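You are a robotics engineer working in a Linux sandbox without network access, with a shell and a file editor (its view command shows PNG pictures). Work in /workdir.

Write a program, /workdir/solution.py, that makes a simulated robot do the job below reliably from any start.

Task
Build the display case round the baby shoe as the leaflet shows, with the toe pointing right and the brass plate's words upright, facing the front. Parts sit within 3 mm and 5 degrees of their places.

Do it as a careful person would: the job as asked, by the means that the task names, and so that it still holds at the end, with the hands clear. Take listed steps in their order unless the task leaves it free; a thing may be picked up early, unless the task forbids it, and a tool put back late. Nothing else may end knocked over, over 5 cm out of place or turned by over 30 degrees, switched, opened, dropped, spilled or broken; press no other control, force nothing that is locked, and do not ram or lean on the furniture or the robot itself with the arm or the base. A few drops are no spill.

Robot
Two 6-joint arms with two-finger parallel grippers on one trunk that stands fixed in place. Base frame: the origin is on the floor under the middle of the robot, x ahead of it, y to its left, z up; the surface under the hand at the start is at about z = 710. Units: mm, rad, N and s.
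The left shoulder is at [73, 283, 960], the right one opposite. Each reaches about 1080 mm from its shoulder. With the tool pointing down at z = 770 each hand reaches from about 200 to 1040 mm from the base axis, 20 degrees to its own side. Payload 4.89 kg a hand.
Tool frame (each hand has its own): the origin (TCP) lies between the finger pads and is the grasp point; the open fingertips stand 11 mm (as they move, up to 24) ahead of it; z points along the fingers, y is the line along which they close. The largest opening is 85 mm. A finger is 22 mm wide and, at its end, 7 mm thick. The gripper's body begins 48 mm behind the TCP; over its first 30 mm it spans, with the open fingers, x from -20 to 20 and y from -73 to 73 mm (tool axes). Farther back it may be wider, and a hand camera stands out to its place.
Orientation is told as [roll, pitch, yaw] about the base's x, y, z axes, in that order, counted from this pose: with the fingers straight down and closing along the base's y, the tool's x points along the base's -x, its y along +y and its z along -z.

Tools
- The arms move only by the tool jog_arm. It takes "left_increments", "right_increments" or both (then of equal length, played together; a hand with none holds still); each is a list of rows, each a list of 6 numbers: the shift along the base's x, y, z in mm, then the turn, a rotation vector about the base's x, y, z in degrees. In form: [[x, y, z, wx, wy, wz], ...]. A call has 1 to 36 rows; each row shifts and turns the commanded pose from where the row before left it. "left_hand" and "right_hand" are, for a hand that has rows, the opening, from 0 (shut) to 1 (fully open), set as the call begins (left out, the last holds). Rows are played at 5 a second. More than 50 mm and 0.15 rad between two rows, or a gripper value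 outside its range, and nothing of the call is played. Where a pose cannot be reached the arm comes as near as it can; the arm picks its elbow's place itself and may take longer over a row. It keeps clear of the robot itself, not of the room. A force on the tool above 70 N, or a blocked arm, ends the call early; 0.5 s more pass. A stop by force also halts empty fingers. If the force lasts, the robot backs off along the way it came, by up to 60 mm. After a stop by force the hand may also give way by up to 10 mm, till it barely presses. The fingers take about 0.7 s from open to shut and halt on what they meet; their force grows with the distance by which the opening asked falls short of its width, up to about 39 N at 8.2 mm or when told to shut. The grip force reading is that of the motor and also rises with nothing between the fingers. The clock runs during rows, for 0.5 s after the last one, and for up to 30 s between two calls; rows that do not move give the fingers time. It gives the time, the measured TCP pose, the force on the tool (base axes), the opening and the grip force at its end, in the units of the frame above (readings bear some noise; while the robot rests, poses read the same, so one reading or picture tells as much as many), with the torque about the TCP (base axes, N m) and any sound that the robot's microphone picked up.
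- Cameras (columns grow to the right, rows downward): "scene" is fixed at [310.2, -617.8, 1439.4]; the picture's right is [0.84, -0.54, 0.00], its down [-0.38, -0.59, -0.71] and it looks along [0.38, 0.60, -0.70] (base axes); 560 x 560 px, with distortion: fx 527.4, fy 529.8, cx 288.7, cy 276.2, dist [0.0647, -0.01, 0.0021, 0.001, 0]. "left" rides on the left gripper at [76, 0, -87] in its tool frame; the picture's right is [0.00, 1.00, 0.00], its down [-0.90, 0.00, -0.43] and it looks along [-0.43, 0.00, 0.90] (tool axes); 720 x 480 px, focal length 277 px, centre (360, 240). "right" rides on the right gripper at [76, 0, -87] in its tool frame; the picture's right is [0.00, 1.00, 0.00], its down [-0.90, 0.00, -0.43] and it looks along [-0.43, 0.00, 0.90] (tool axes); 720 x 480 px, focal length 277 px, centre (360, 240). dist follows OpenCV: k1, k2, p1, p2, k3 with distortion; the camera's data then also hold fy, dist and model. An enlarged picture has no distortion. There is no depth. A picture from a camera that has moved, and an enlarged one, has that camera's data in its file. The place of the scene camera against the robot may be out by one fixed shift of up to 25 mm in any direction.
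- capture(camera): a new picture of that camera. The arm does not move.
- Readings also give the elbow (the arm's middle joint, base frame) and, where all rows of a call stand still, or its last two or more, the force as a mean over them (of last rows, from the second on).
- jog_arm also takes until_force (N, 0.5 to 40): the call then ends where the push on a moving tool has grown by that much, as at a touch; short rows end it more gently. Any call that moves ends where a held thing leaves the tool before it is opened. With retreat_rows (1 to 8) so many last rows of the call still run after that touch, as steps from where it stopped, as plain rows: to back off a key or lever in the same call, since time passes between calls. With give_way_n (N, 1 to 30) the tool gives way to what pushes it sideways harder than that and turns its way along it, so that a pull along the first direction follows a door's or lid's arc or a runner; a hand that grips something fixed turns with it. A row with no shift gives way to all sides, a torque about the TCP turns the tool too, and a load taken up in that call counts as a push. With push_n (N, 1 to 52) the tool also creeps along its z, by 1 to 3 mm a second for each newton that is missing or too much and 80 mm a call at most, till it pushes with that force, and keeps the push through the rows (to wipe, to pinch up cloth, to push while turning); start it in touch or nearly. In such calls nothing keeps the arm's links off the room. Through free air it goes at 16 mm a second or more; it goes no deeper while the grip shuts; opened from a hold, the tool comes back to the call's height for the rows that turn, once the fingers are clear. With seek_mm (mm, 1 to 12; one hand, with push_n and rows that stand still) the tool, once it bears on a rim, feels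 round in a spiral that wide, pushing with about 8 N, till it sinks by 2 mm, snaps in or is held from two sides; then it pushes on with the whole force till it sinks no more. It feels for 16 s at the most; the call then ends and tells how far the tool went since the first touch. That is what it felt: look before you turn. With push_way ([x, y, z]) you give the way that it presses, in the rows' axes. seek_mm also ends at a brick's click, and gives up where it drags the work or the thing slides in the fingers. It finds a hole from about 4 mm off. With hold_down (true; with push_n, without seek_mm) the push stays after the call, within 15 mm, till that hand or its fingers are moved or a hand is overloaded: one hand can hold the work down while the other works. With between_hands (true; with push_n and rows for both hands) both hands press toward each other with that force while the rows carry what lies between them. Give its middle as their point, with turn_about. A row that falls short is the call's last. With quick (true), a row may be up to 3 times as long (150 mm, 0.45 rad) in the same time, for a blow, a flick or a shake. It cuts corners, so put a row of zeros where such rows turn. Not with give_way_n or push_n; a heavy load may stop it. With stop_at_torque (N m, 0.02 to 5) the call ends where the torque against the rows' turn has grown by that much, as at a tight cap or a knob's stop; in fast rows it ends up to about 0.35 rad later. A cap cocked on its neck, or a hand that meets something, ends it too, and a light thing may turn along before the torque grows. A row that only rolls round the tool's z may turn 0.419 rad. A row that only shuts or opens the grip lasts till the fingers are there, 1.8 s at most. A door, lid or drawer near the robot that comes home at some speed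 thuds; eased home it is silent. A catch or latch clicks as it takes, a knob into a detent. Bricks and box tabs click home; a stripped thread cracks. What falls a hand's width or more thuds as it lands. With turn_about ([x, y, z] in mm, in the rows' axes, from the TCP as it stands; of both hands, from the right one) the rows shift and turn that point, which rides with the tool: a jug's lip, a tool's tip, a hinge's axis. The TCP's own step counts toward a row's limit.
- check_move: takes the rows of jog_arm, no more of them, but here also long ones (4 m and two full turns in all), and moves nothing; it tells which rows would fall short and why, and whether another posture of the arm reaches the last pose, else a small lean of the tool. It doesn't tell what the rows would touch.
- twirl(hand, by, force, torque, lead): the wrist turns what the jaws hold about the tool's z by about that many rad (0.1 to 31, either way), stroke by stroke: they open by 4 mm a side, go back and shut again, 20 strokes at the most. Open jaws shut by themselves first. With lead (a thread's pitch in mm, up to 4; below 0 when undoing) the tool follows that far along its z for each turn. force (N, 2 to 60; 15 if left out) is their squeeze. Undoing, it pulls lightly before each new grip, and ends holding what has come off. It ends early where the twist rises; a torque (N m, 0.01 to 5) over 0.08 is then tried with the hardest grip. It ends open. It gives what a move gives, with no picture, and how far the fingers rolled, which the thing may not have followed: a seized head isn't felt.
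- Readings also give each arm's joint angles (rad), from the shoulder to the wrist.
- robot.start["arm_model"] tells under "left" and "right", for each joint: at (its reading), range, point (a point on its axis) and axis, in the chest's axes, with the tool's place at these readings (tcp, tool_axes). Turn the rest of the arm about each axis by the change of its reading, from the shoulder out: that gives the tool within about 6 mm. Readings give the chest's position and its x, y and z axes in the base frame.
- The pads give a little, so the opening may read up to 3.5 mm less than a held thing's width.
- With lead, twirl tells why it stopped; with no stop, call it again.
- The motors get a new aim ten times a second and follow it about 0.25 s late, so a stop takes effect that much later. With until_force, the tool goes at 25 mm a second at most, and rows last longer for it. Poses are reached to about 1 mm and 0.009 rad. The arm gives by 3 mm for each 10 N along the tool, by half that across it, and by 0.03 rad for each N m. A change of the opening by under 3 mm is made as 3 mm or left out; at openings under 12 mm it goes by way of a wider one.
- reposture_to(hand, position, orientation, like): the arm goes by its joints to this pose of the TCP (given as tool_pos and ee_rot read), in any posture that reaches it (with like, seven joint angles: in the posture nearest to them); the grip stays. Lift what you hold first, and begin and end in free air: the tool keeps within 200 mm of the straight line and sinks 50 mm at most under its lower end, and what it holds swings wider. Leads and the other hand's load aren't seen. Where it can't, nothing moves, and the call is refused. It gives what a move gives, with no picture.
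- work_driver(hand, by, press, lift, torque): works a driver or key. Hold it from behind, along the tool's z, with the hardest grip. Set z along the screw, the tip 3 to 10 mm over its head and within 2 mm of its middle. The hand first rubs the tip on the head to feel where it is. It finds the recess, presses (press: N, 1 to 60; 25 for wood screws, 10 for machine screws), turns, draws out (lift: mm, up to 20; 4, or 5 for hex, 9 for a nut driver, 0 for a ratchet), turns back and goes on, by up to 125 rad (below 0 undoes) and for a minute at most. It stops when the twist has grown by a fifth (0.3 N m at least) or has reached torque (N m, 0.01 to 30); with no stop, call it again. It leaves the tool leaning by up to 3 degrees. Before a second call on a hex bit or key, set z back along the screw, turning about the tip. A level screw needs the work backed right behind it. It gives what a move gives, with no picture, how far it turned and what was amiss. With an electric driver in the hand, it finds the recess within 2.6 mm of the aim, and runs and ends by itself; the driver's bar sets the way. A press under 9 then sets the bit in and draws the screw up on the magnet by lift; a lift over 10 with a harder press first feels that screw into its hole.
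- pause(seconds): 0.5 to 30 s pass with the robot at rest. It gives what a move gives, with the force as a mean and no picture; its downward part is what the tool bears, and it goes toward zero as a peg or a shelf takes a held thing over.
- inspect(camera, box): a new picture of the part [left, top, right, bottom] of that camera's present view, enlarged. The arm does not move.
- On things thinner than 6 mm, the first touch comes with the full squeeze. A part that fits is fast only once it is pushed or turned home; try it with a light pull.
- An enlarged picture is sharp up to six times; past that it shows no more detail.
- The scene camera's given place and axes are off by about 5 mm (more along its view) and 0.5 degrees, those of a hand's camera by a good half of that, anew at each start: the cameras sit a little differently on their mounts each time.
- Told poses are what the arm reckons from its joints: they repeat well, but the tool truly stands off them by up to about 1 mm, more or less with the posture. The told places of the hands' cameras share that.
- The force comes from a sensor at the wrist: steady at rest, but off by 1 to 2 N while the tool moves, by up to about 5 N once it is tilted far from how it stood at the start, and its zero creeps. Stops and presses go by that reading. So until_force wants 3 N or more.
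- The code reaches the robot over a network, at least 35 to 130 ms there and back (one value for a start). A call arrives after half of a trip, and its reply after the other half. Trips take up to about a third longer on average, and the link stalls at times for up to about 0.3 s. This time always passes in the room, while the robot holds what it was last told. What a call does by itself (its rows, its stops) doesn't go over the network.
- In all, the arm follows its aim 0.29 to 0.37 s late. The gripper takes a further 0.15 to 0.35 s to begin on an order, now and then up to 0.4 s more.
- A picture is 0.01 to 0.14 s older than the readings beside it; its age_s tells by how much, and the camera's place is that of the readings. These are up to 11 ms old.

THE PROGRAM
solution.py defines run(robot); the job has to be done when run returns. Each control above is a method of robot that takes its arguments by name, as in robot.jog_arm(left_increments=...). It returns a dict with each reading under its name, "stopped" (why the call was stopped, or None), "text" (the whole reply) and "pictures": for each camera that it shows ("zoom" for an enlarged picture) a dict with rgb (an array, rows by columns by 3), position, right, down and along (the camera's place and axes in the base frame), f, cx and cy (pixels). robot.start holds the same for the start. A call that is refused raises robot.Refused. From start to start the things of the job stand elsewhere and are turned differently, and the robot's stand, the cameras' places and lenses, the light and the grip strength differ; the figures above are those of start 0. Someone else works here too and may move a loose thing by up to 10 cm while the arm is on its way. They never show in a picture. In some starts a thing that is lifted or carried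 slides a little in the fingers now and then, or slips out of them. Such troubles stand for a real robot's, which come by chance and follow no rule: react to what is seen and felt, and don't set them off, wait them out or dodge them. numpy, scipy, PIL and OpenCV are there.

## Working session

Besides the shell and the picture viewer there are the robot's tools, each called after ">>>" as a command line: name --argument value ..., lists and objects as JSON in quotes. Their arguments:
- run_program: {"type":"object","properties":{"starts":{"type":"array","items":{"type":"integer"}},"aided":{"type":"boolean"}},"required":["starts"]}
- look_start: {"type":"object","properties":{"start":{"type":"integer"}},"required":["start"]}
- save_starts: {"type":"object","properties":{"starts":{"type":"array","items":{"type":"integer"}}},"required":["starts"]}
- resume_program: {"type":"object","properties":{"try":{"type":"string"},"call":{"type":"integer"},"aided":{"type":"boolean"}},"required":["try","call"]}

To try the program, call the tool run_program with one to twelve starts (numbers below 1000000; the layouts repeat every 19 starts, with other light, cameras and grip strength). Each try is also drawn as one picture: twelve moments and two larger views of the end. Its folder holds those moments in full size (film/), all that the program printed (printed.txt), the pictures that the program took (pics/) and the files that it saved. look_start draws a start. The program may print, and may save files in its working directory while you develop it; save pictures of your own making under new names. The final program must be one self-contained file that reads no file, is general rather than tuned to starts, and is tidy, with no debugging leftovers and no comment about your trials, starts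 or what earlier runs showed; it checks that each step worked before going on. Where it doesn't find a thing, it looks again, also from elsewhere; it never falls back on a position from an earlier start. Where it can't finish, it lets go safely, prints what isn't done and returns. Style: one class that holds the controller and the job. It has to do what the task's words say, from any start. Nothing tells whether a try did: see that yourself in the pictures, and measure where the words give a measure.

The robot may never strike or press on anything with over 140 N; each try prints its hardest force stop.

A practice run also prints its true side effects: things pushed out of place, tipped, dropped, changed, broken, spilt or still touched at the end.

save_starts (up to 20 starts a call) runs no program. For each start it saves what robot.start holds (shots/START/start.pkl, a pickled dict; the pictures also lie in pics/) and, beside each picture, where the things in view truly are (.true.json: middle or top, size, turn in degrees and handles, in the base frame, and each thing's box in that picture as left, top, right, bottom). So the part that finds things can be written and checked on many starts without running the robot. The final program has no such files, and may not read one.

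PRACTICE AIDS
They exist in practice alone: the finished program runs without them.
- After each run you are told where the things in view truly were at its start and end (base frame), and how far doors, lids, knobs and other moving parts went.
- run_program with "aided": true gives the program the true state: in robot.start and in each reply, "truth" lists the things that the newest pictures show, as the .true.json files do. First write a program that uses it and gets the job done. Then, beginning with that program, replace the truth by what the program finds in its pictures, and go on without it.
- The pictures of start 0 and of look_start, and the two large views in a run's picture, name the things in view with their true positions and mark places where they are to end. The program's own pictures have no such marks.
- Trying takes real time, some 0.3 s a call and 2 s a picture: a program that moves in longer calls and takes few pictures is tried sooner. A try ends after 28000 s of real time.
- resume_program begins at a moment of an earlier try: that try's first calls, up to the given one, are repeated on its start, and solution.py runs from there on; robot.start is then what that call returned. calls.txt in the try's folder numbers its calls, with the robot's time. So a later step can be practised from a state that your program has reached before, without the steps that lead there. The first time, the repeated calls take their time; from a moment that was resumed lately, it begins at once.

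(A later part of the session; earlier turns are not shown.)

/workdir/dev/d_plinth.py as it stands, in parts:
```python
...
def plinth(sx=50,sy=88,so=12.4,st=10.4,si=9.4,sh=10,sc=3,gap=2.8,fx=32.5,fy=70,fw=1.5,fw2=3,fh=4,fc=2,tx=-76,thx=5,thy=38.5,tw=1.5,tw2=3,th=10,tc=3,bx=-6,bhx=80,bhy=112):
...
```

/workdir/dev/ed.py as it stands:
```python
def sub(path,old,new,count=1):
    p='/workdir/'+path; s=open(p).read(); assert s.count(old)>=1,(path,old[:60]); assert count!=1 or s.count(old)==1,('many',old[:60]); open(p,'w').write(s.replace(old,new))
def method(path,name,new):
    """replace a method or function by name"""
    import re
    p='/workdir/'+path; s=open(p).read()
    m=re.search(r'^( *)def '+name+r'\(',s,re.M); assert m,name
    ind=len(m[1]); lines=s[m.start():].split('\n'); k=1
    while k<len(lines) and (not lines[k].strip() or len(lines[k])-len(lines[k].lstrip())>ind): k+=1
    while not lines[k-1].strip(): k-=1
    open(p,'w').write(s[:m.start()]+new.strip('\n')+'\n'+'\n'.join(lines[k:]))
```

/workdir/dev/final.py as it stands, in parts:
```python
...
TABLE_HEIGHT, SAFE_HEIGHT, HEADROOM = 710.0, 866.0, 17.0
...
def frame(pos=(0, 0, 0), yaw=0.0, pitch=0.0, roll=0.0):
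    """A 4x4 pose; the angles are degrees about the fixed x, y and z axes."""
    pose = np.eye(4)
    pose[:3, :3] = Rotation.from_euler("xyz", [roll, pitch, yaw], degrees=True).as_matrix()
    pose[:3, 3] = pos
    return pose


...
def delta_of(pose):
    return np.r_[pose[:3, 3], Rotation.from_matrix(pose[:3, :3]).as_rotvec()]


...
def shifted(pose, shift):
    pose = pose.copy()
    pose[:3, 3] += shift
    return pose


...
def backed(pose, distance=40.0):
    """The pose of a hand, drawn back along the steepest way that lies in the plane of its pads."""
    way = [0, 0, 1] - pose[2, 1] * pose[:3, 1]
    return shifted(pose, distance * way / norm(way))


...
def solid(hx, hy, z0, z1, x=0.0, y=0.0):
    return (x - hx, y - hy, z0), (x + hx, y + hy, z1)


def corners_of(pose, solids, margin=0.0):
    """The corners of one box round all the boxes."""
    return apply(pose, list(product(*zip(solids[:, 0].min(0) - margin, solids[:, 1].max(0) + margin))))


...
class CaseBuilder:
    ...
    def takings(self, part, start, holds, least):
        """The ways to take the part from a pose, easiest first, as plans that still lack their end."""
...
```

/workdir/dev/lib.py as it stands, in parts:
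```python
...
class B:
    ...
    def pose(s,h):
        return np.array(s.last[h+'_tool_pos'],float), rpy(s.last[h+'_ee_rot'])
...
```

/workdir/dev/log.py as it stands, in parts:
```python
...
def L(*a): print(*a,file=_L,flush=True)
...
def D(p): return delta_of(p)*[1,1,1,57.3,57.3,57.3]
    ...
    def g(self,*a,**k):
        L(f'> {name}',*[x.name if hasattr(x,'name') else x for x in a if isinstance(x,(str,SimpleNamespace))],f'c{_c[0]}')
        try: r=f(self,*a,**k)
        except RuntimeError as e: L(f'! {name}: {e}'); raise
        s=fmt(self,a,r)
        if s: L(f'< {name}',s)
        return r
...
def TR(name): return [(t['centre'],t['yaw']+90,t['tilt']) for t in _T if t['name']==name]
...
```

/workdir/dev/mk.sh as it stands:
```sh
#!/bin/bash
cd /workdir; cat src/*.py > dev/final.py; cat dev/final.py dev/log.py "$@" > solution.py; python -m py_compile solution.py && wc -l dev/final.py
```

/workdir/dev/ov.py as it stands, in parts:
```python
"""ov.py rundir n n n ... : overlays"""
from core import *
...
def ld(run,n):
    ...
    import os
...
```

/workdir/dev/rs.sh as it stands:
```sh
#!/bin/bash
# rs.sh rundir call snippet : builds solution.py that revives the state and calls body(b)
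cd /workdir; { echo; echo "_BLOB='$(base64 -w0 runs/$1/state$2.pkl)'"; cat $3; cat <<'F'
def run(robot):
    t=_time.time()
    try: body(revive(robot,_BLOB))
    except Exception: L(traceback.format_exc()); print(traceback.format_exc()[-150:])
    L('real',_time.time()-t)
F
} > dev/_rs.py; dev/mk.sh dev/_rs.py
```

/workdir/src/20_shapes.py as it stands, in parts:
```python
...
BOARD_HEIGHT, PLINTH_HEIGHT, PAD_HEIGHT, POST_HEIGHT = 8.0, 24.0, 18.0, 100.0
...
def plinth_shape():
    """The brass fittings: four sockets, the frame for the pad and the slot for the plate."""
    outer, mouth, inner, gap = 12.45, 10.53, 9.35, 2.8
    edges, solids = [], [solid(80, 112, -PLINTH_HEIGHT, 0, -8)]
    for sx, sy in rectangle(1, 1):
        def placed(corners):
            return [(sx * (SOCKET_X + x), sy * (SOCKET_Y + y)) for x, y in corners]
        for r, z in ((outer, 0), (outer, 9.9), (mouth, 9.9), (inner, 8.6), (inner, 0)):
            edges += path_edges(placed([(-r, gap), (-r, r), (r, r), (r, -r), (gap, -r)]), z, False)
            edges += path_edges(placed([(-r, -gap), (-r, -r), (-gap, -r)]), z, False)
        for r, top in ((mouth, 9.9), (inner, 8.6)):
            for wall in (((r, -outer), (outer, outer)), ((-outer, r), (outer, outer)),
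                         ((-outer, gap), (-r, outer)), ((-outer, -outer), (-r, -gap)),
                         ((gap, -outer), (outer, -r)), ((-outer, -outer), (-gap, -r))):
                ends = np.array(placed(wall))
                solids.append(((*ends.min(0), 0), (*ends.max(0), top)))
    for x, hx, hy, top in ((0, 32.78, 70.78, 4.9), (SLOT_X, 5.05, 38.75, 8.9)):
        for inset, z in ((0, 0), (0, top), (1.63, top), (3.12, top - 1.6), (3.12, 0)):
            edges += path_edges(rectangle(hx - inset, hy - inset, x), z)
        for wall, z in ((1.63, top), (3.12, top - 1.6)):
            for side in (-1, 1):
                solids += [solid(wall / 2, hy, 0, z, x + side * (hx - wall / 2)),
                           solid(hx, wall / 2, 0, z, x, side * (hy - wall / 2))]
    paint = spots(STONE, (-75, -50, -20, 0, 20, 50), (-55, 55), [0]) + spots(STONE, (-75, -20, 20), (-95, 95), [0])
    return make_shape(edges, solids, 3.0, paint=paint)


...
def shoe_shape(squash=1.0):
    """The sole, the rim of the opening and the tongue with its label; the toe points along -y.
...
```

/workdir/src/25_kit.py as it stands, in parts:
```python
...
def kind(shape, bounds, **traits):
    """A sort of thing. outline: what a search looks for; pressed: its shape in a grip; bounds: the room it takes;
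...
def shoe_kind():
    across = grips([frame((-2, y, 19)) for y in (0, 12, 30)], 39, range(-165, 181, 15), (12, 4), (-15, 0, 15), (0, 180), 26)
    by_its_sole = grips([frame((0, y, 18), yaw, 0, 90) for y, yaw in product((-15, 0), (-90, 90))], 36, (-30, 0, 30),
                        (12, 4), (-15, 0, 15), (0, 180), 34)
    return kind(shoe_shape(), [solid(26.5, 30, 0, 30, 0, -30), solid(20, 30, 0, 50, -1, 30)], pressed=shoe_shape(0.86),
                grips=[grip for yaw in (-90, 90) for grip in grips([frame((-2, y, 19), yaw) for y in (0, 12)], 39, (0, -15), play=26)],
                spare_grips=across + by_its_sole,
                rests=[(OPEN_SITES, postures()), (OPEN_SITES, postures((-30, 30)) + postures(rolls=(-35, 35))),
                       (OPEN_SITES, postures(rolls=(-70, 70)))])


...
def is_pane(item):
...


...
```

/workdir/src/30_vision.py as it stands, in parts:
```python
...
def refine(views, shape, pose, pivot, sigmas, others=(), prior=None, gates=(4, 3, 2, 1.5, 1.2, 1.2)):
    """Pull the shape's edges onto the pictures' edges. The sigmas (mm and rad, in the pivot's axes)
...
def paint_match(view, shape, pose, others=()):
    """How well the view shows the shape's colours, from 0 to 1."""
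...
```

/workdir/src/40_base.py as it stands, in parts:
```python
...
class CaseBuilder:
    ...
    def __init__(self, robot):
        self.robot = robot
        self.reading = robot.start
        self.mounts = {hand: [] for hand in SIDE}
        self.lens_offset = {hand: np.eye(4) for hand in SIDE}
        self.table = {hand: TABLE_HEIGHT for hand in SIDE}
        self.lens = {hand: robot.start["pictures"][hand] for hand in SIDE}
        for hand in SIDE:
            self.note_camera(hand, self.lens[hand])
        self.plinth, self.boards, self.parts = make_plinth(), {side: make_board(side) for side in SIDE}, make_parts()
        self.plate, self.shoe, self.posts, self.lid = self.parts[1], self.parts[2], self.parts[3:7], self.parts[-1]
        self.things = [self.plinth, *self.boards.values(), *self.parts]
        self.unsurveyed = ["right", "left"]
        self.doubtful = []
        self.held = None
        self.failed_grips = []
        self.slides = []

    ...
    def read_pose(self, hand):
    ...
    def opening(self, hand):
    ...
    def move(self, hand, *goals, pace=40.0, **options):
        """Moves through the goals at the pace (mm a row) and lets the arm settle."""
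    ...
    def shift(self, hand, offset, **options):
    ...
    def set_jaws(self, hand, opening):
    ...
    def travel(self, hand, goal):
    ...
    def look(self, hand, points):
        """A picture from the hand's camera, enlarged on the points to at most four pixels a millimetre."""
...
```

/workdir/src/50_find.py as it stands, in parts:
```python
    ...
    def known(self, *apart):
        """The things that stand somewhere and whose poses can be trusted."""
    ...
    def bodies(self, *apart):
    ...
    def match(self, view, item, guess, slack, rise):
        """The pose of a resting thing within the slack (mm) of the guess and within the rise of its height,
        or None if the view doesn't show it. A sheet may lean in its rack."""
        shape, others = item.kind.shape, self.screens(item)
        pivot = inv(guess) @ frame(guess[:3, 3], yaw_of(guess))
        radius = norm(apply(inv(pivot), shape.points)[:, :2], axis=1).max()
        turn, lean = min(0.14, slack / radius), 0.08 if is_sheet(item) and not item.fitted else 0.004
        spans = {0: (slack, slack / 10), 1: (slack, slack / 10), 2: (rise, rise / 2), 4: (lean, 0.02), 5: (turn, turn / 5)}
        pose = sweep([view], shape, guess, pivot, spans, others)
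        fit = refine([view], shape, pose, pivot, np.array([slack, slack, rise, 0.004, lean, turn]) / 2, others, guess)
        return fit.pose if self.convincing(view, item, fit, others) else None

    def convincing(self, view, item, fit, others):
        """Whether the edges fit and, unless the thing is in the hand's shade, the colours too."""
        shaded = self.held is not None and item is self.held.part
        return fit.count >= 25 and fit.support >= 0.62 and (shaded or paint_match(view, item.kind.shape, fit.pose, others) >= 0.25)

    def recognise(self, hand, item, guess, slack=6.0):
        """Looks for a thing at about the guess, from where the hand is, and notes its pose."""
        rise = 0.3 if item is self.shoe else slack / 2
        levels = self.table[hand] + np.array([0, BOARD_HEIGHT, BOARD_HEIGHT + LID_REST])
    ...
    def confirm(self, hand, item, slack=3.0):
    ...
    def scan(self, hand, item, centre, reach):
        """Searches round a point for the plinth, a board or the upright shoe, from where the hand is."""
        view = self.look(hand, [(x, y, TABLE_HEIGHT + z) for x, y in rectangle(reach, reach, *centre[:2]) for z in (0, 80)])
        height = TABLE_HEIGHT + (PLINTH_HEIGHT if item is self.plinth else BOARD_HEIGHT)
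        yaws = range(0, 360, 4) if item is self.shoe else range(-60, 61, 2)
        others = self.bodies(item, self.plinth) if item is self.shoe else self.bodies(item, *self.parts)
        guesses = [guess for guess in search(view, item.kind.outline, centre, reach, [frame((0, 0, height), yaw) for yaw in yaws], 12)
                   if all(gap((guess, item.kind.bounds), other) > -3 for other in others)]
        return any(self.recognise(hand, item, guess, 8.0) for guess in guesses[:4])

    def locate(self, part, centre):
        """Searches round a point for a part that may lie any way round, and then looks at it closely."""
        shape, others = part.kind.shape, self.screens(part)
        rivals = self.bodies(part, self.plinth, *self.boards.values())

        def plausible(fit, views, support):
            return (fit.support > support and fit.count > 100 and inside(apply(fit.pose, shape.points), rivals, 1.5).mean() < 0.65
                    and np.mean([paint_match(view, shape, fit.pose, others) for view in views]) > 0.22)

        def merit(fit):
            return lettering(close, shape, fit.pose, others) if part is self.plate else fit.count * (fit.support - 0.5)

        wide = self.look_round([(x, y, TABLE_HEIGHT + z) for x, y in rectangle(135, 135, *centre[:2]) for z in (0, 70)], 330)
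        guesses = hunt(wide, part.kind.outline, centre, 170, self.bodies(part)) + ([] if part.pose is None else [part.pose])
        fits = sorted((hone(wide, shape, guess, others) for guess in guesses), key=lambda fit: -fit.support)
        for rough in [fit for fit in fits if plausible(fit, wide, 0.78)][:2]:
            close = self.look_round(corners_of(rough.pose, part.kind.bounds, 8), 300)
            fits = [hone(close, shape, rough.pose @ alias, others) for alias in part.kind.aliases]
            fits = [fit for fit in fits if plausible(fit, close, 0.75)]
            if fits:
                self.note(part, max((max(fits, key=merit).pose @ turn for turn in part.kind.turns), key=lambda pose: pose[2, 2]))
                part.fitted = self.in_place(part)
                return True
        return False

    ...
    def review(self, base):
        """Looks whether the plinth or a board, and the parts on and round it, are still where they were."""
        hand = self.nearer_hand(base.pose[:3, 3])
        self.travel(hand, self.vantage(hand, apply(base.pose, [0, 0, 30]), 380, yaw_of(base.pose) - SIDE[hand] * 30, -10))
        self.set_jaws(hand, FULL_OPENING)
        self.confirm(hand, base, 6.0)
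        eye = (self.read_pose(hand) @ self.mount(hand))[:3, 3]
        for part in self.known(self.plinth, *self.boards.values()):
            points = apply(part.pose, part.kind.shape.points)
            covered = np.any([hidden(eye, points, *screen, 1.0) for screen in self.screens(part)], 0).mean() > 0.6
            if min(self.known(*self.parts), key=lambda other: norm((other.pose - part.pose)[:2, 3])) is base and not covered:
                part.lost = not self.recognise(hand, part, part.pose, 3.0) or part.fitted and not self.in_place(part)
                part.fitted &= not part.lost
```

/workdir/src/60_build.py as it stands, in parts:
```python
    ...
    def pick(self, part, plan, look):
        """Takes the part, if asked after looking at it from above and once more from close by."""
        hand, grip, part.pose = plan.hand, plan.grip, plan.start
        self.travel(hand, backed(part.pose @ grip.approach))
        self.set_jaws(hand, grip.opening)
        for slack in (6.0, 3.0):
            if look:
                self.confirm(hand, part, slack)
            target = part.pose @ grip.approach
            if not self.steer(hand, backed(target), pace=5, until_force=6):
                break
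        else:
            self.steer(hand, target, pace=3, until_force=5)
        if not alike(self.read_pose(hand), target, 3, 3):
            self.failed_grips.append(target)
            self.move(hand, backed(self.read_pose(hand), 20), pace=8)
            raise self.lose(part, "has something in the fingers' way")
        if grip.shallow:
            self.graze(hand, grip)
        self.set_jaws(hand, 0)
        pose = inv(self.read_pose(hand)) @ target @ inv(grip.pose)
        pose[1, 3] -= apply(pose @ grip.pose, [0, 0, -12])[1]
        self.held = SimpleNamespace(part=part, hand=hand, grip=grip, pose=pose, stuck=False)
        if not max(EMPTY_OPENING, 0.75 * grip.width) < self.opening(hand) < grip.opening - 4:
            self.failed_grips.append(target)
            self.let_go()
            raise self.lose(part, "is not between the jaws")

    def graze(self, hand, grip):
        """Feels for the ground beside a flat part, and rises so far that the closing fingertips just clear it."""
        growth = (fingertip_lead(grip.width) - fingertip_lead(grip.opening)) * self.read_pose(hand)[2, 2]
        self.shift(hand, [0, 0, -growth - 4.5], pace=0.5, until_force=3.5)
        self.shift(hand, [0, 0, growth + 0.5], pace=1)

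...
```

View /workdir/dev/a.png

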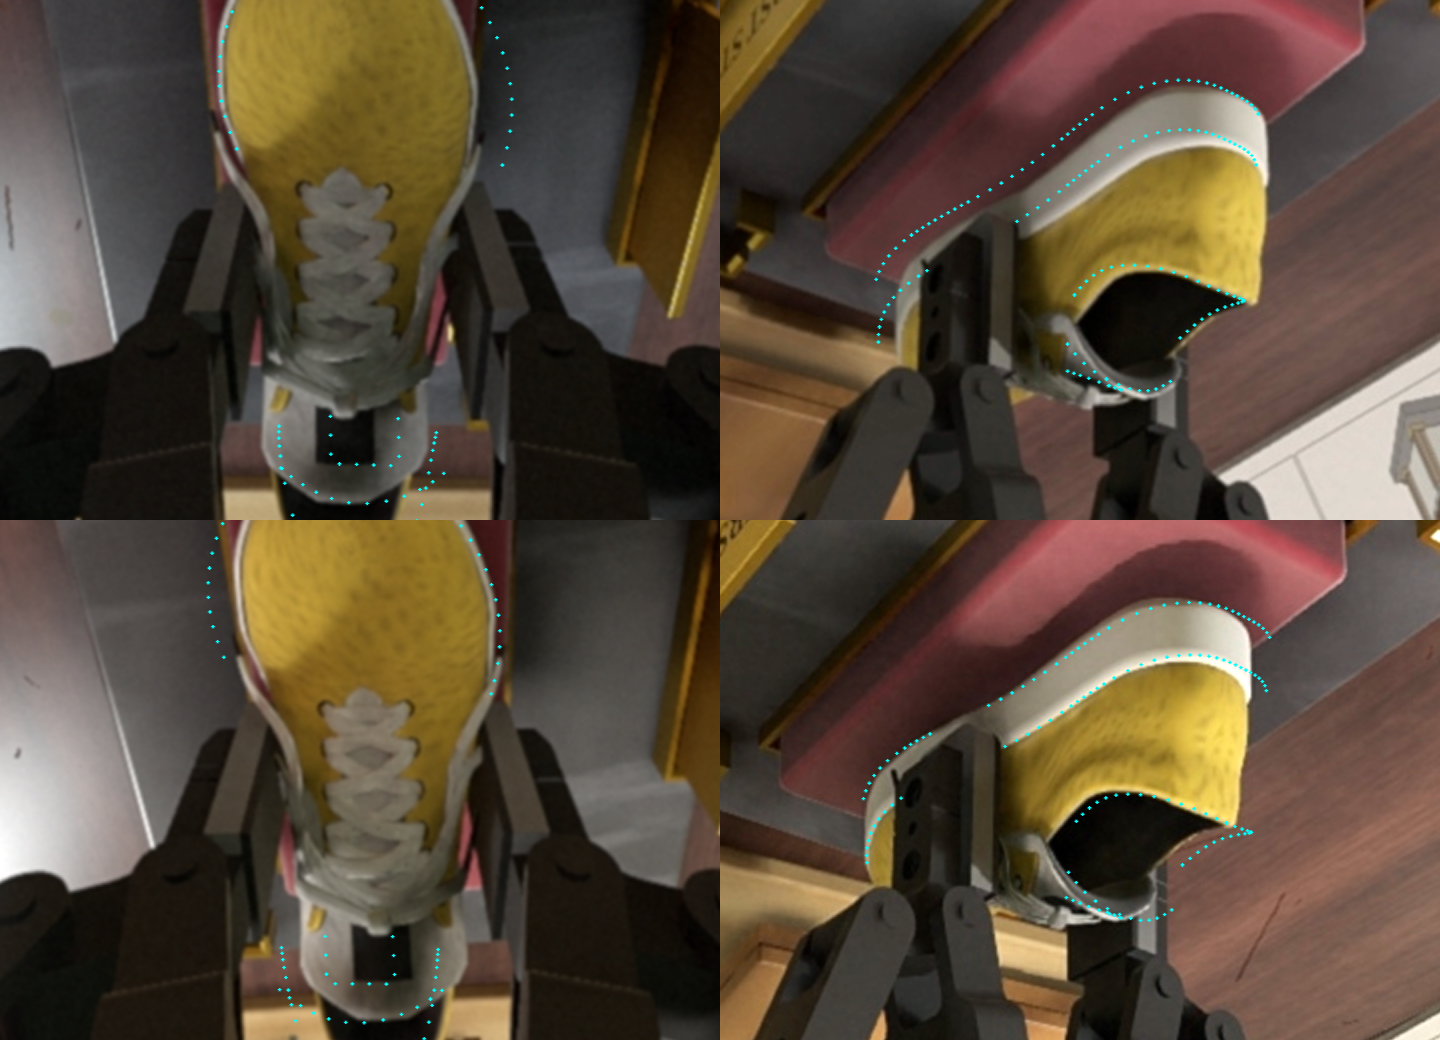

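```bash
cd /workdir; grep -h -A9 "install baby shoe" runs/022_*/log.txt | grep "hand=0.00" | cut -c1-130; grep -n "install baby shoe" runs/022_start130/log.txt runs/022_start112/log.txt; cat > dev/s_x.py <<'E'
def body(b):
    s=b.shoe; seat=b.plinth.pose@s.place
    plan=b.plan(s,b.takings(s,s.pose,s.kind.grips,1.5),[seat],1.5); h=plan.hand; g=plan.grip
    b.travel(h,backed(s.pose@g.pose)); b.set_jaws(h,g.opening)
    for o in (44,43,42,41,40,39,38,37,35):
        b.move(h,backed(s.pose@g.pose),pace=8); b.confirm(h,s); p0=s.pose.copy()
        b.move(h,s.pose@g.pose,pace=5); b.set_jaws(h,o); b.shift(h,[0,0,20],pace=4); b.robot.capture(camera='scene')
        v=b.look(h,corners_of(shifted(s.pose,[0,0,20]),s.kind.bounds))
        sq=[round(refine([v],shoe_shape(q),shifted(s.pose,[0,0,20]),np.eye(4),np.array([2,2,.3,.01,.01,.05])).support,2) for q in (1,.97,.94,.91,.88,.85)]
        L('RES',o,b.opening(h),b.reading[h+'_gripper_force'],TR('baby shoe'),sq)
        b.shift(h,[0,0,-20],pace=3); b.set_jaws(h,g.opening); hp=b.read_pose(h); b.shift(h,[0,0,40],pace=8); b.confirm(h,s,5); L('RES   moved',D(inv(p0)@s.pose),'rel',D(inv(hp@inv(g.pose))@s.pose))
E
c=$(grep -m1 "install baby shoe" runs/022_start112/log.txt | sed 's/.* c//'); echo $c; dev/rs.sh 022_start112 $c dev/s_x.py
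```

```text
    c116 t=186 r d=[0. 0. 0.] at [617.0 -258.6 750.2 | y14.2 t0.2] F [-0.5, -0.3, 2.8] w 36.4 right_hand=0.00 
    c192 t=316 r d=[0. 0. 0.] at [745.8 -76.5 784.3 | y88.0 t0.3] F [-0.3, -0.9, 4.3] w 36.4 right_hand=0.00 
    c113 t=196 r d=[0. 0. 0.] at [597.9 -199.8 750.0 | y-77.3 t0.3] F [-0.2, 0.4, 3.6] w 36.0 right_hand=0.00 
    c226 t=445 r d=[0. 0. 0.] at [791.4 -160.1 751.1 | y27.8 t0.2] F [-0.1, 0.4, 0.2] w 35.6 right_hand=0.00 
    c113 t=190 r d=[0. 0. 0.] at [635.2 -279.9 749.5 | y-1.7 t0.3] F [1.0, -2.3, 5.1] w 36.4 right_hand=0.00 
    c193 t=334 r d=[0. 0. 0.] at [765.7 -41.1 783.6 | y91.5 t0.1] F [0.7, -1.7, 3.8] w 36.4 right_hand=0.00 
    c124 t=214 r d=[0. 0. 0.] at [702.1 -254.3 749.5 | y113.6 t0.2] F [2.0, -2.2, 5.1] w 36.0 right_hand=0.00 
    c120 t=223 r d=[0. 0. 0.] at [663.6 -394.2 749.8 | y-13.7 t0.0] F [-0.7, -0.3, 2.5] w 36.7 right_hand=0.00 
    c179 t=332 r d=[0. 0. 0.] at [758.4 -293.4 749.6 | y-19.6 t0.9] F [-0.2, -0.4, 2.7] w 37.1 right_hand=0.00 
    c215 t=410 r d=[0. 0. 0.] at [695.8 -427.5 750.5 | y-49.5 t0.6] F [-1.3, -0.4, 4.0] w 37.1 right_hand=0.00 
    c124 t=221 r d=[0. 0. 0.] at [643.3 -355.9 749.6 | y102.7 t0.2] F [0.1, -0.1, 3.5] w 36.4 right_hand=0.00 
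    c215 t=401 r d=[0. 0. 0.] at [650.5 -338.8 750.2 | y100.0 t0.3] F [-2.4, 1.3, 5.9] w 36.8 right_hand=0.00 
    c298 t=550 r d=[0. 0. 0.] at [735.3 -145.8 784.5 | y79.4 t0.3] F [-2.2, 0.5, 5.9] w 36.8 right_hand=0.00 
    c385 t=704 r d=[0. 0. 0.] at [736.4 -145.0 783.9 | y80.7 t0.1] F [-1.1, -0.2, 4.9] w 36.4 right_hand=0.00 
runs/022_start130/log.txt:100:> install baby shoe c116
runs/022_start130/log.txt:170:> install baby shoe c207
runs/022_start130/log.txt:243:> install baby shoe c290
runs/022_start130/log.txt:315:> install baby shoe c377
runs/022_start112/log.txt:93:> install baby shoe c108
runs/022_start112/log.txt:159:> install baby shoe c184
108
1616 dev/final.py
```

>>> resume_program --try "022_start112" --call 108 --aided true

```text
start 112: the program ran to its end; ended at 313 s after 101 calls; force stops 0; side effects: none; picture: runs/023_start112/film.png
truly, at the start (base frame, mm): stone plinth middle [742.0, -76.0, 727.0], turned -92.0 degrees; felt pad middle [606.0, 181.0, 727.0], turned -92.0 degrees; baby shoe middle [618.0, -260.0, 743.0], turned -166.0 degrees; corner post middle [680.0, 304.0, 768.0], turned -92.0 degrees; corner post middle [678.0, 244.0, 768.0], turned -92.0 degrees; corner post middle [676.0, 184.0, 768.0], turned -92.0 degrees; corner post middle [674.0, 124.0, 768.0], turned -92.0 degrees; back panel middle [843.0, 228.0, 767.0], turned -92.0 degrees; long pane middle [793.0, 230.0, 767.0], turned -92.0 degrees; short pane middle [744.0, 271.0, 767.0], turned -92.0 degrees; short pane middle [740.0, 151.0, 767.0], turned -92.0 degrees; case lid middle [768.0, -352.0, 741.0], turned -88.0 degrees; brass plate middle [575.0, -430.0, 734.0], turned -88.0 degrees; case lid board middle [688.0, -355.0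, 722.0], turned -88.0 degrees; pane board middle [717.0, 212.0, 722.0], turned -92.0 degrees; right desk drawer middle [643.0, -235.0, 615.0], slid to 0.0 (shut 0.0, open 260.0)
truly, at the end (base frame, mm): stone plinth middle [742.0, -76.0, 727.0], turned -92.0 degrees; felt pad middle [750.0, -77.0, 743.0], turned -92.0 degrees; baby shoe middle [615.0, -257.0, 743.0], turned -167.0 degrees; corner post middle [680.0, 304.0, 768.0], turned -92.0 degrees; corner post middle [678.0, 244.0, 768.0], turned -92.0 degrees; corner post middle [676.0, 184.0, 768.0], turned -92.0 degrees; corner post middle [674.0, 124.0, 768.0], turned -92.0 degrees; back panel middle [843.0, 228.0, 767.0], turned -92.0 degrees; long pane middle [793.0, 230.0, 767.0], turned -92.0 degrees; short pane middle [744.0, 271.0, 767.0], turned -92.0 degrees; short pane middle [740.0, 151.0, 767.0], turned -92.0 degrees; case lid middle [768.0, -352.0, 741.0], turned -88.0 degrees; brass plate middle [672.0, -74.0, 750.0], turned -92.0 degrees; case lid board middle [688.0, -355.0, 722.0], turned -88.0 degrees; right desk drawer middle [643.0, -235.0, 615.0], slid to 0.0 (shut 0.0, open 260.0); display case leaflet middle [1023.0, -274.0, 843.0], turned -89.0 degrees
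truly, parts that move: right desk drawer slides from 0 (shut) to 260 (open) mm: 0 at the start, 0 to 0 on the way, 0 at the end; left desk drawer slides from 0 (shut) to 260 (open) mm: 0 at the start, 0 to 0 on the way, 0 at the end
```

```bash
cd /workdir; grep "RES\|Trace\|Error" $(ls -d runs/023*)/log.txt
```

```text
RES 44 44.5 0.1 [([618.0, -260.0, 743.0], -76.0, 0)] [np.float64(0.19), np.float64(0.26), np.float64(0.28), np.float64(0.35), np.float64(0.3), np.float64(0.27)]
RES   moved [-0.08  0.16  0.09  0.01 -0.02 -0.04] rel [ 0.2   0.39  0.46 -0.4  -0.06 -0.32]
RES 43 43.6 0.2 [([618.0, -260.0, 743.0], -76.0, 0)] [np.float64(0.26), np.float64(0.24), np.float64(0.3), np.float64(0.28), np.float64(0.33), np.float64(0.32)]
RES   moved [-0.48  0.02  0.12  0.01 -0.01 -0.17] rel [-0.17 -0.93  0.37  0.03  0.31  0.03]
RES 42 42.5 0.1 [([618.0, -259.0, 743.0], -76.0, 0)] [np.float64(0.2), np.float64(0.22), np.float64(0.26), np.float64(0.32), np.float64(0.35), np.float64(0.29)]
RES   moved [-1.54  0.11  0.11  0.01 -0.01 -0.98] rel [-0.5   0.06  1.03  0.04  0.16 -0.97]
RES 41 41.2 1.2 [([618.0, -258.0, 762.0], -77.0, 1)] [np.float64(0.78), np.float64(0.77), np.float64(0.73), np.float64(0.7), np.float64(0.61), np.float64(0.55)]
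RES   moved [-0.04 -0.36 -0.01  0.01 -0.01 -0.01] rel [-1.14  0.19  0.75  0.17  0.14  0.09]
RES 40 49.7 0.0 [([614.0, -259.0, 743.0], -77.0, 0)] [np.float64(0.27), np.float64(0.28), np.float64(0.31), np.float64(0.36), np.float64(0.22), np.float64(0.27)]
RES   moved [-0.72 -3.26  0.11 -0.02  0.06 -1.04] rel [-0.95 -3.62  0.76  0.15  0.06 -1.11]
RES 39 40.3 3.8 [([614.0, -258.0, 762.0], -77.0, 0)] [np.float64(0.74), np.float64(0.89), np.float64(0.87), np.float64(0.78), np.float64(0.63), np.float64(0.56)]
RES   moved [-0.98  0.27 -0.03 -0.01 -0.01 -0.04] rel [-0.68  0.21  0.39 -0.58 -0.25  0.04]
RES 38 39.6 6.3 [([614.0, -257.0, 762.0], -77.0, 1)] [np.float64(0.7), np.float64(0.77), np.float64(0.88), np.float64(0.86), np.float64(0.71), np.float64(0.59)]
RES   moved [-0.47  0.14 -0.06  0.   -0.01  0.06] rel [-0.81 -0.06  0.25  0.35  0.29  0.2 ]
RES 37 39.2 5.8 [([615.0, -258.0, 761.0], -77.0, 1)] [np.float64(0.61), np.float64(0.69), np.float64(0.85), np.float64(0.77), np.float64(0.68), np.float64(0.71)]
RES   moved [ 0.43  0.36 -0.05  0.01 -0.01  0.15] rel [-0.31  0.09  0.63 -0.03  0.04  0.35]
RES 35 38.3 11.9 [([615.0, -257.0, 762.0], -77.0, 0)] [np.float64(0.67), np.float64(0.72), np.float64(0.78), np.float64(0.88), np.float64(0.85), np.float64(0.8)]
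RES   moved [-1.05  0.45 -0.1  -0.01 -0.01 -0.15] rel [-0.87  0.36  0.18 -0.04 -0.03 -0.23]
```

```bash
cd /workdir; grep -B16 -A16 "insert False" runs/022_start112/log.txt | grep "guides\|pane s=\|TRUE\|hover miss\|insert"| cut -c1-160;  grep -B14 -A16 "insert False" runs/022_start115/log.txt | grep "guides\|post s=\|plate s=\|TRUE\|hover miss\|insert\|plinth s="| cut -c1-160; cd dev; python ov.py 022_start115 11 28 29 30
```

```text
  guides r s=0.92 n=286 [-0.83  0.53 -0.02  0.05]
  guides l s=0.99 n=241 [-0.33  0.4  -0.01  0.07]
  #114 ok  right pane s=0.81 n=334 p=0.50 [747.5 -164.0 851.5 | y88.6 t0.8] [ 0.1  0.7 -1.6  0.7  0.1 -0.1]
> insert c396
  hover miss [-0.33 -0.31 -0.47]
  TRUE hover short pane [ -0.81   0.9  157.  ] yaw 0.0 tilt 3
< insert False [  1.87  -0.54 101.65]
  guides r s=0.94 n=288 [-0.8   0.33 -0.02 -0.03]
  guides l s=0.97 n=233 [-0.29  0.29 -0.01  0.04]
  #117 ok  right pane s=0.90 n=342 p=0.50 [748.5 -164.0 837.8 | y88.6 t3.6] [ 0.6 -0.6 -4.2 -0.2 -0.4  0. ]
  guides r s=0.94 n=287 [-0.76  0.29 -0.03  0.01]
  guides l s=0.99 n=242 [-0.15  0.24 -0.    0.07]
  #120 ok  right pane s=0.94 n=337 p=0.50 [747.1 -164.6 846.3 | y88.4 t0.3] [-0.3 -0.2  0.2 -0.1  0.   0.1]
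> insert c418
  #49 ok  plinth s=0.97 n=676 p=0.89 [812.7 51.8 734.7 | y-3.4 t0.0] [-0.1  0.5  0.2 -0.   0.   0. ]
  guides l s=1.00 n=190 [ 0.07  0.    0.   -0.02]
  #50 ok  plinth s=0.95 n=533 p=0.87 [813.4 53.3 736.7 | y-2.7 t0.3] [ 0.7  1.5  2.  -0.1  0.2  0.6]
  guides r s=1.00 n=77 [-0.08  0.09  0.   -0.01]
  #51 ok  brass plate s=0.97 n=138 p=0.91 [735.7 55.4 761.6 | y-3.0 t0.8] [ 1.3 -0.4  0.  -0.3  0.6  0.6]
> insert c188
  hover miss [-0.56  0.14  0.39]
  TRUE hover brass plate [-1.16  1.28 31.  ] yaw -1.0 tilt 0
< insert False [0.17 0.23 3.89]
  #52 ok  plinth s=0.99 n=615 p=0.89 [812.6 51.8 735.0 | y-3.4 t0.1] [-0.7 -1.5 -1.7  0.1 -0.1 -0.7]
  guides l s=0.88 n=190 [ 0.04  0.11 -0.    0.02]
  #53 ok  plinth s=0.97 n=523 p=0.86 [813.2 53.2 736.8 | y-2.7 t0.3] [ 0.5  1.4  1.8 -0.2  0.2  0.7]
  guides r s=1.00 n=74 [-0.08 -0.02  0.   -0.03]
  #54 ok  brass plate s=0.99 n=164 p=0.83 [735.2 56.9 751.6 | y-3.1 t0.9] [-0.4 -0.3 -4.1 -0.4  0.6 -0.1]
> insert c203
  hover miss [ 0.03 -0.32 -0.59]
  TRUE hover brass plate [-0.11  0.33 35.  ] yaw 0.0 tilt 1
< insert True [ 0.42 -0.57 -0.49]
  TRUE free brass plate [-0.11  0.33 23.  ] yaw 0.0 tilt 0
  #75 ok  plinth s=0.99 n=215 p=0.74 [812.8 51.2 734.6 | y-3.4 t0.0] [ 0.3 -0.1  0.1  0.  -0.  -0. ]
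  guides l s=0.99 n=86 [-0.02  0.03  0.    0.02]
  #76 ok  back left post s=0.98 n=200 p=0.48 [868.9 136.2 762.9 | y-3.3 t0.5] [ 0.1  0.2 -0.2  0.3  0.2  0. ]
> insert c292
  hover miss [ 0.11 -0.35 -0.49]
  TRUE hover corner post [ 0.52 -0.82 70.  ] yaw 0.0 tilt 0
< insert False [-0.18  0.13  7.3 ]
  #77 ok  plinth s=0.99 n=329 p=0.69 [812.7 51.1 734.6 | y-3.4 t0.0] [-0.1 -0.   0.  -0.  -0.  -0. ]
  guides l s=1.00 n=74 [0.03 0.03 0.   0.03]
  #78 ok  back left post s=0.99 n=201 p=0.50 [867.4 135.5 755.0 | y-3.2 t0.3] [-0.3 -0.4  0.3 -0.1 -0.  -0. ]
> insert c301
  hover miss [ 0.51  0.16 -0.14]
  TRUE hover corner post [ 1.46  0.23 70.  ] yaw 0.0 tilt 0
< insert True [ 0.11  0.03 -0.13]
  TRUE free corner post [ 0.52 -0.82 57.  ] yaw 0.0 tilt 0
```

View /workdir/dev/a.png

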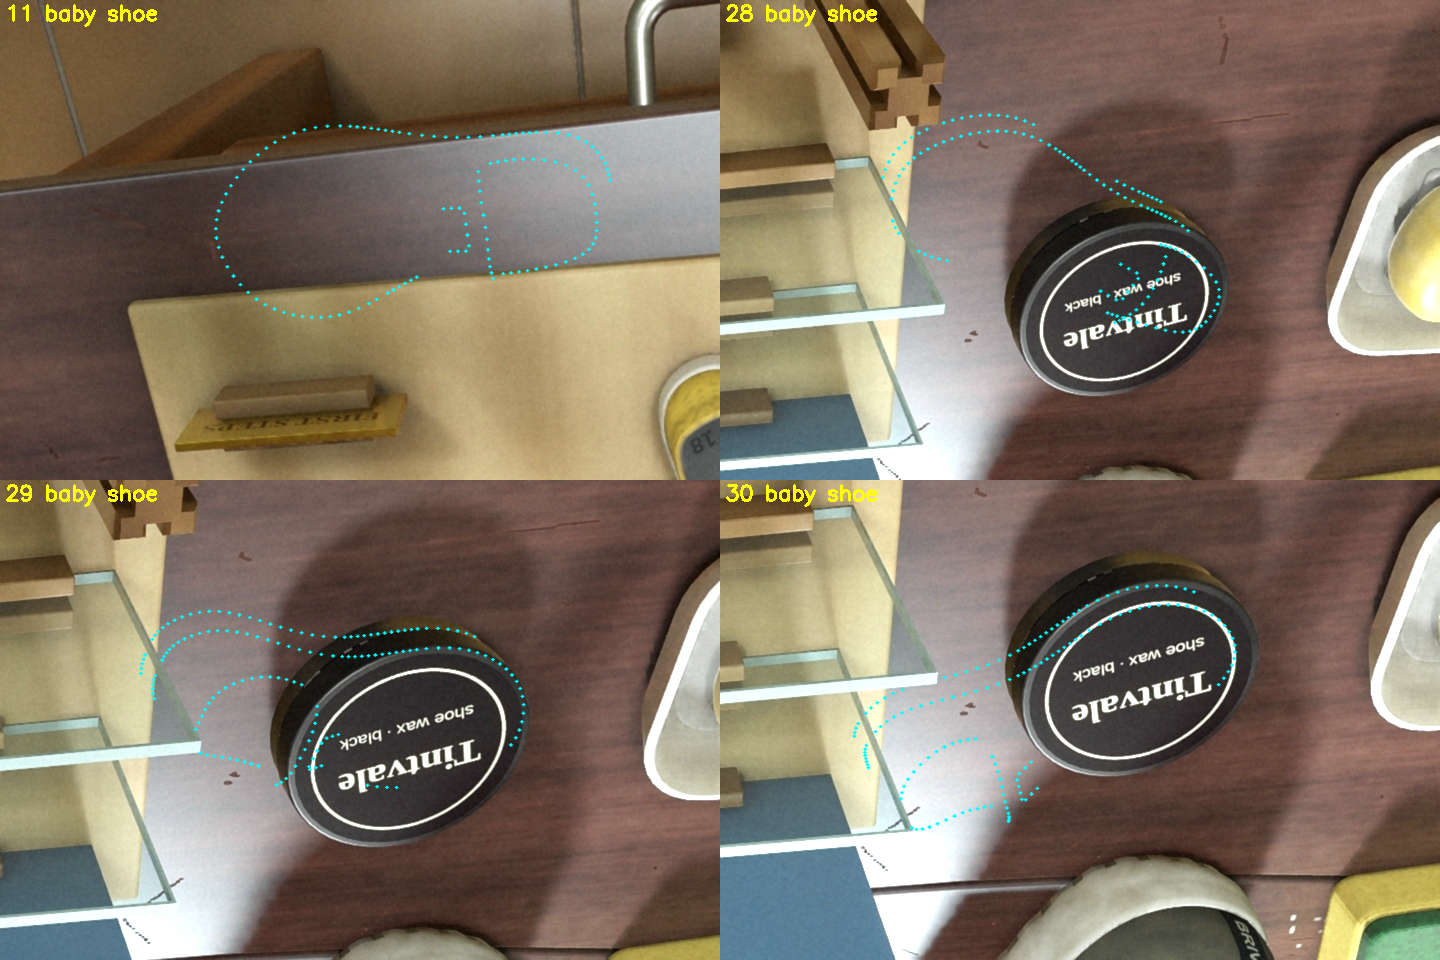

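```bash
cd /workdir/dev; python - <<'E'
from ed import *
sub('src/50_find.py','''        height = TABLE_HEIGHT + (PLINTH''','''        height = self.table[hand] + (PLINTH''')
sub('src/50_find.py','''self.bodies(item, self.plinth) if item is self.shoe else self.bodies(item, *self.parts)''','''self.bodies(item, *(self.bases if item is self.shoe else self.parts))''')
sub('src/40_base.py','''        self.things = [self.plinth, *self.boards.values(), *self.parts]''','''        self.bases = [self.plinth, *self.boards.values()]
        self.things = self.bases + self.parts''')
sub('src/50_find.py','self.bodies(part, self.plinth, *self.boards.values())','self.bodies(part, *self.bases)')
sub('src/50_find.py','self.known(self.plinth, *self.boards.values())','self.known(*self.bases)')
method('src/50_find.py','convincing','''
    def convincing(self, view, item, fit, others):
        """Whether the edges fit and, unless nearly all of them do or the thing is in the hand's shade, the colours too."""
        if fit.count < 25 or fit.support < 0.62:
            return False
        return (fit.support > 0.9 or self.held is not None and item is self.held.part
                or paint_match(view, item.kind.shape, fit.pose, others) >= 0.25)
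''')
method('src/50_find.py','in_place','''
    def in_place(self, part):
        """Whether the part was last seen in its place. Only the shoe has nothing to guide it there and must be
        judged finely. Heights are seen less well, and the ends of a pane are hidden in the grooves."""
        middle = frame(corners_of(np.eye(4), part.kind.bounds).mean(0))
        leeway = [1.9, 1.9, 3] if part is self.shoe else [2.8, 8 if is_pane(part) else 2.8, 4]
        misses = [delta_of(inv(self.plinth.pose @ part.place @ spin @ middle) @ part.pose @ middle) for spin in part.kind.turns]
        return any(norm(miss[:3] / leeway) < 1 and np.degrees(norm(miss[3:])) < 3.3 for miss in misses)
''')
sub('src/25_kit.py','pressed=shoe_shape(0.86)','pressed=shoe_shape(0.95)')
sub('src/25_kit.py','frame((-2, y, 19), yaw) for y in (0, 12)], 39, (0, -15), play=26)','frame((-1.4, y, 19), yaw) for y in (0, 12)], 41.5, (0, -15), play=24)')
sub('src/60_build.py','''        self.set_jaws(hand, 0)
        pose = inv''','''        self.close_jaws(hand, part, grip)
        pose = inv''')
sub('src/60_build.py','''    def graze(''','''    def close_jaws(self, hand, part, grip):
        """Shuts the jaws; on the soft shoe only till they hold it, for a hard grip would squash it to one side."""
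        for opening in np.arange(grip.width - 3, 0, -3) if part is self.shoe else [0]:
            self.set_jaws(hand, opening)
            if self.reading[f"{hand}_gripper_force"] > 2.5:
                break

    def graze(''')
E
grep -h "left pane s=0.62" -B3 -A3 ../runs/022_start130/log.txt | cut -c1-150; python ov.py 022_start130 181 181r; grep -h "felt pad s=" ../runs/022_start1{22,27,30}/log.txt | cut -c1-130
```

```text
  TRUE free short pane [ 0.09 -0.83 56.  ] yaw 0.0 tilt 0
> check left left pane c652
  #180 ok  plinth s=0.99 n=489 p=0.93 [734.2 -145.2 734.6 | y-8.4 t0.1] [ 0.4 -0.1 -0.2  0.   0.  -0. ]
  #181 BAD left pane s=0.62 n=60 p=0.50 [747.3 -58.2 734.7 | y81.7 t0.1] [0.2 0.  0.1 0.  0.  0. ]
! check: the left pane is not where it should be
! install: the left pane is not where it should be
!! c655 the left pane is not where it should be
  #19 ok  felt pad s=0.88 n=180 p=0.82 [690.6 46.2 717.5 | y-7.0 t0.2] [-0.2 -0.   0.5 -0.   0.1  0. ]
  #31 ok  felt pad s=0.98 n=126 p=0.77 [691.6 46.4 717.4 | y-7.1 t0.2] [ 1.   0.4 -0.1  0.1 -0.  -0.1]
  #32 ok  felt pad s=0.97 n=126 p=0.76 [691.6 45.2 717.5 | y-7.1 t0.2] [ 0.1 -1.2  0.1 -0.2 -0.   0. ]
  #34 ok  felt pad s=1.00 n=117 p=0.73 [694.8 -192.1 757.0 | y-17.9 t0.2] [ 0.9  0.5 -0.6 -0.3  0.1  0.2]
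  #36 ok  felt pad s=0.98 n=139 p=0.85 [694.4 -191.8 734.5 | y-18.5 t0.1] [-0.6  0.7  1.1 -0.  -0.1 -0.2]
  #121 ok  felt pad s=0.85 n=87 p=0.71 [692.2 -192.8 735.9 | y-18.0 t0.2] [-1.2 -1.6  0.7 -0.  -0.   0.1]
  #19 ok  felt pad s=0.68 n=180 p=0.91 [705.3 98.8 716.7 | y-2.6 t0.1] [-0.7  0.1  0.1 -0.   0.1 -0.2]
  #31 ok  felt pad s=0.99 n=126 p=0.84 [706.7 99.4 716.8 | y-2.6 t0.1] [ 1.4  0.6  0.1  0.1  0.  -0. ]
  #32 ok  felt pad s=0.78 n=126 p=0.83 [706.8 98.7 716.7 | y-2.6 t0.1] [ 0.2 -0.7 -0.1 -0.1 -0.   0. ]
  #34 ok  felt pad s=0.99 n=118 p=0.79 [722.0 -148.0 758.1 | y-2.4 t0.1] [ 0.1  0.4 -0.2 -0.1  0.   0.2]
  #36 ok  felt pad s=0.94 n=158 p=0.86 [720.1 -147.3 733.6 | y-2.7 t0.1] [-1.   0.2  0.6 -0.1 -0.1 -0.2]
  #61 ok  felt pad s=0.99 n=140 p=0.85 [720.2 -149.6 737.2 | y-2.4 t0.3] [-0.6 -1.2  1.8 -0.  -0.1  0.1]
  #19 ok  felt pad s=0.71 n=180 p=0.78 [677.1 114.0 718.4 | y-6.9 t0.0] [-0.3  0.1  0.   0.  -0.1 -0.3]
  #31 ok  felt pad s=0.98 n=126 p=0.72 [677.7 114.2 718.3 | y-6.9 t0.1] [ 0.5  0.3 -0.1  0.1  0.  -0.1]
  #32 ok  felt pad s=0.91 n=126 p=0.75 [677.3 113.2 718.7 | y-6.8 t0.1] [-0.2 -1.1  0.3 -0.2  0.   0.2]
  #34 ok  felt pad s=1.00 n=118 p=0.76 [734.2 -145.4 755.9 | y-8.5 t0.0] [ 0.1  0.7 -1.2  0.2  0.2  0.3]
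  #36 ok  felt pad s=0.97 n=158 p=0.81 [733.0 -144.4 734.9 | y-8.7 t0.1] [-1.2  0.5  0.3 -0.1 -0.1 -0.2]
  #61 ok  felt pad s=0.97 n=141 p=0.77 [732.5 -146.1 736.3 | y-8.5 t0.4] [-0.4 -1.4  1.6 -0.1 -0.2  0.2]
```

View /workdir/dev/a.png

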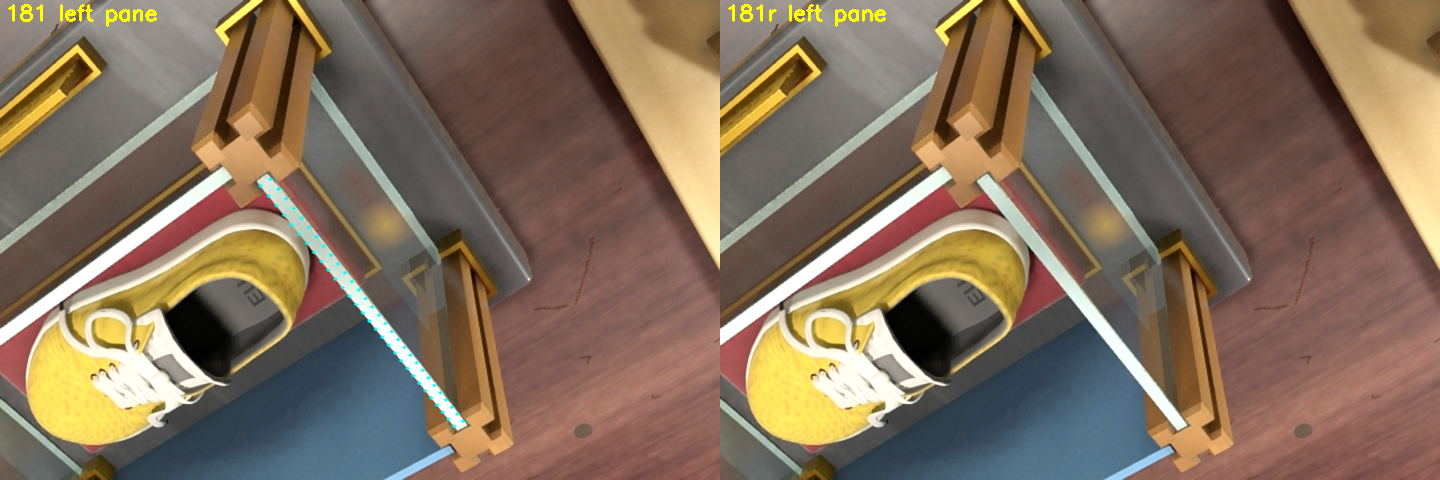

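```bash
cd /workdir/dev; python - <<'E'
from ed import *
sub('src/20_shapes.py','edges, solids = [], [solid(80, 112, -PLINTH_HEIGHT, 0, -8)]','edges, solids = [], [solid(80, 112, -PLINTH_HEIGHT, -2, -8)]')
E
grep -H -B1 "left the tool" ../runs/*/log.txt | grep -v "^--" | sed 's/.*runs.//; s/log.txt//' | paste - - | sed 's/F \[[^]]*\]//g; s/the held thing left the tool//; s/t=[0-9]*//g; s/| y[^]]*//g' | tr -s ' ' | cut -c1-220; cat drops.py | head -40
```

```text
017_start11/- c81 r d=[0. 0. 0.] at [617.0 -344.2 761.0 ] w 2.9 right_hand=0.00 	017_start11/: c82 r d=[ 0. 0. 20.] at [616.7 -344.2 780.8 ] w 0.0 STOP row 7 (right hand): 
017_start2/- c83 r d=[0. 0. 0.] at [575.2 -443.7 760.2 ] w 2.9 right_hand=0.00 	017_start2/: c85 r d=[102.44 341.26 39.56] at [591.9 -387.1 819.8 ] w 0.0 STOP row 5 (right hand): 
017_start4/- c422 l d=[0. 0. 0.] at [731.5 327.3 815.3 ] w 2.9 left_hand=0.00 	017_start4/: c424 l d=[ 18.25 -280.6 106.45] at [747.0 78.8 940.9 ] w 0.0 STOP row 17 (left hand): 
017_start7/- c77 l d=[0. 0. 0.] at [631.5 450.0 745.0 ] w 58.0 left_hand=0.00 	017_start7/: c79 l d=[ 144.13 -356.8 91.52] at [638.6 431.8 855.7 ] w 17.6 STOP row 6 (left hand): 
018_start7/- c214 l d=[0. 0. 0.] at [701.8 370.5 814.8 ] w 17.9 left_hand=0.00 	018_start7/: c216 l d=[ 120.89 -164.91 26.65] at [733.8 326.1 923.8 ] w 0.0 STOP row 9 (left hand): 
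018_start7/- c363 l d=[0. 0. 0.] at [762.2 477.5 814.2 ] w 2.9 left_hand=0.00 	018_start7/: c365 l d=[ 2.48 -96.38 15.6 ] at [763.7 410.5 848.2 ] w 0.0 STOP row 5 (left hand): 
018_start9/- c82 l d=[0. 0. 0.] at [714.7 255.6 745.9 ] w 58.1 left_hand=0.00 	018_start9/: c84 l d=[ 132.44 -264.96 21.8 ] at [730.2 223.9 863.7 ] w 6.3 STOP row 8 (left hand): 
021_start113/- c161 l d=[ 0. 0. 18.] at [724.1 254.2 833.0 ] w 18.0 	021_start113/: c162 l d=[ 125.92 -176.77 26.63] at [845.0 84.5 931.5 ] w 0.0 STOP row 17 (left hand): 
021_start113/- c310 l d=[ 0. 0. 18.] at [845.9 336.3 834.0 ] w 2.9 	021_start113/: c311 l d=[ -88.34 -317.52 116.19] at [829.1 275.1 852.8 ] w 0.0 STOP row 5 (left hand): 
021_start115/- c162 l d=[ 0. 0. 18.] at [781.3 295.2 834.3 ] w 18.0 	021_start115/: c163 l d=[ 80.7 -158.57 25.44] at [825.7 208.6 848.5 ] w 0.0 STOP row 8 (left hand): 
021_start117/- c71 l d=[ 0. 0. 18.] at [702.2 165.3 761.9 ] w 58.3 	021_start117/: c72 l d=[ 92.36 -249.06 21.92] at [702.8 164.9 845.9 ] w 30.7 STOP row 5 (left hand): 
021_start130/- c70 l d=[0. 0. 0.] at [674.8 90.3 746.2 ] w 58.0 left_hand=0.00 	021_start130/: c71 l d=[ 0. 0. 18.] at [674.9 90.2 764.2 ] w 47.2 STOP row 6 (left hand): 
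022_start122/- c411 r d=[ 0. 0. 18.] at [813.3 -498.1 784.2 ] w 24.2 	022_start122/: c412 r d=[-122.51 306.53 109.09] at [788.0 -435.0 840.1 ] w 0.0 STOP row 7 (right hand): 
022_start130/- c125 r d=[ 0. 0. 18.] at [642.9 -355.1 766.8 ] w 36.4 	022_start130/: c126 r d=[ 88.97 209.29 34.84] at [667.1 -300.8 795.8 ] w 21.2 STOP row 7 (right hand): 
022_start130/- c705 r d=[ 0. 0. 18.] at [785.1 -429.8 785.6 ] w 24.0 	022_start130/: c706 r d=[-54.87 285.2 109.75] at [776.1 -387.0 825.6 ] w 0.0 STOP row 6 (right hand): 
023_start112/- c158 r d=[0. 0. 0.] at [617.2 -257.2 749.6 ] w 41.2 right_hand=0.47 	023_start112/: c159 r d=[ 0. 0. 20.] at [617.0 -256.8 769.0 ] w 49.7 STOP row 7 (right hand): 
from core import *
def lddrop(p):
    d=pickle.load(open(p,'rb'))
    d['views']=[View(cv2.imdecode(v[0],1).astype(np.float32),*v[1:]) for v in d['views']]
    d['id']=p.split('start')[1].replace('/drop','').replace('.pkl',''); return d
def alldrops(*keys): return [p for p in sorted(glob.glob('/workdir/runs/*/drop_*.pkl')) if any(k in p for k in keys)]
if __name__=='__main__':
    ims=[]
    for p in alldrops(*sys.argv[2:]):
        d=lddrop(p); v=d['views'][min(int(sys.argv[1]),len(d['views'])-1)]
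        im=cv2.resize(np.clip(v.image*1.2,0,255).astype(np.uint8)[40:440,160:560],(250,250),interpolation=cv2.INTER_AREA); cv2.putText(im,d['id']+f' {len(d["views"])}',(5,16),0,.42,(255,255,0),1); ims.append(im)
    show(ims,7)
```

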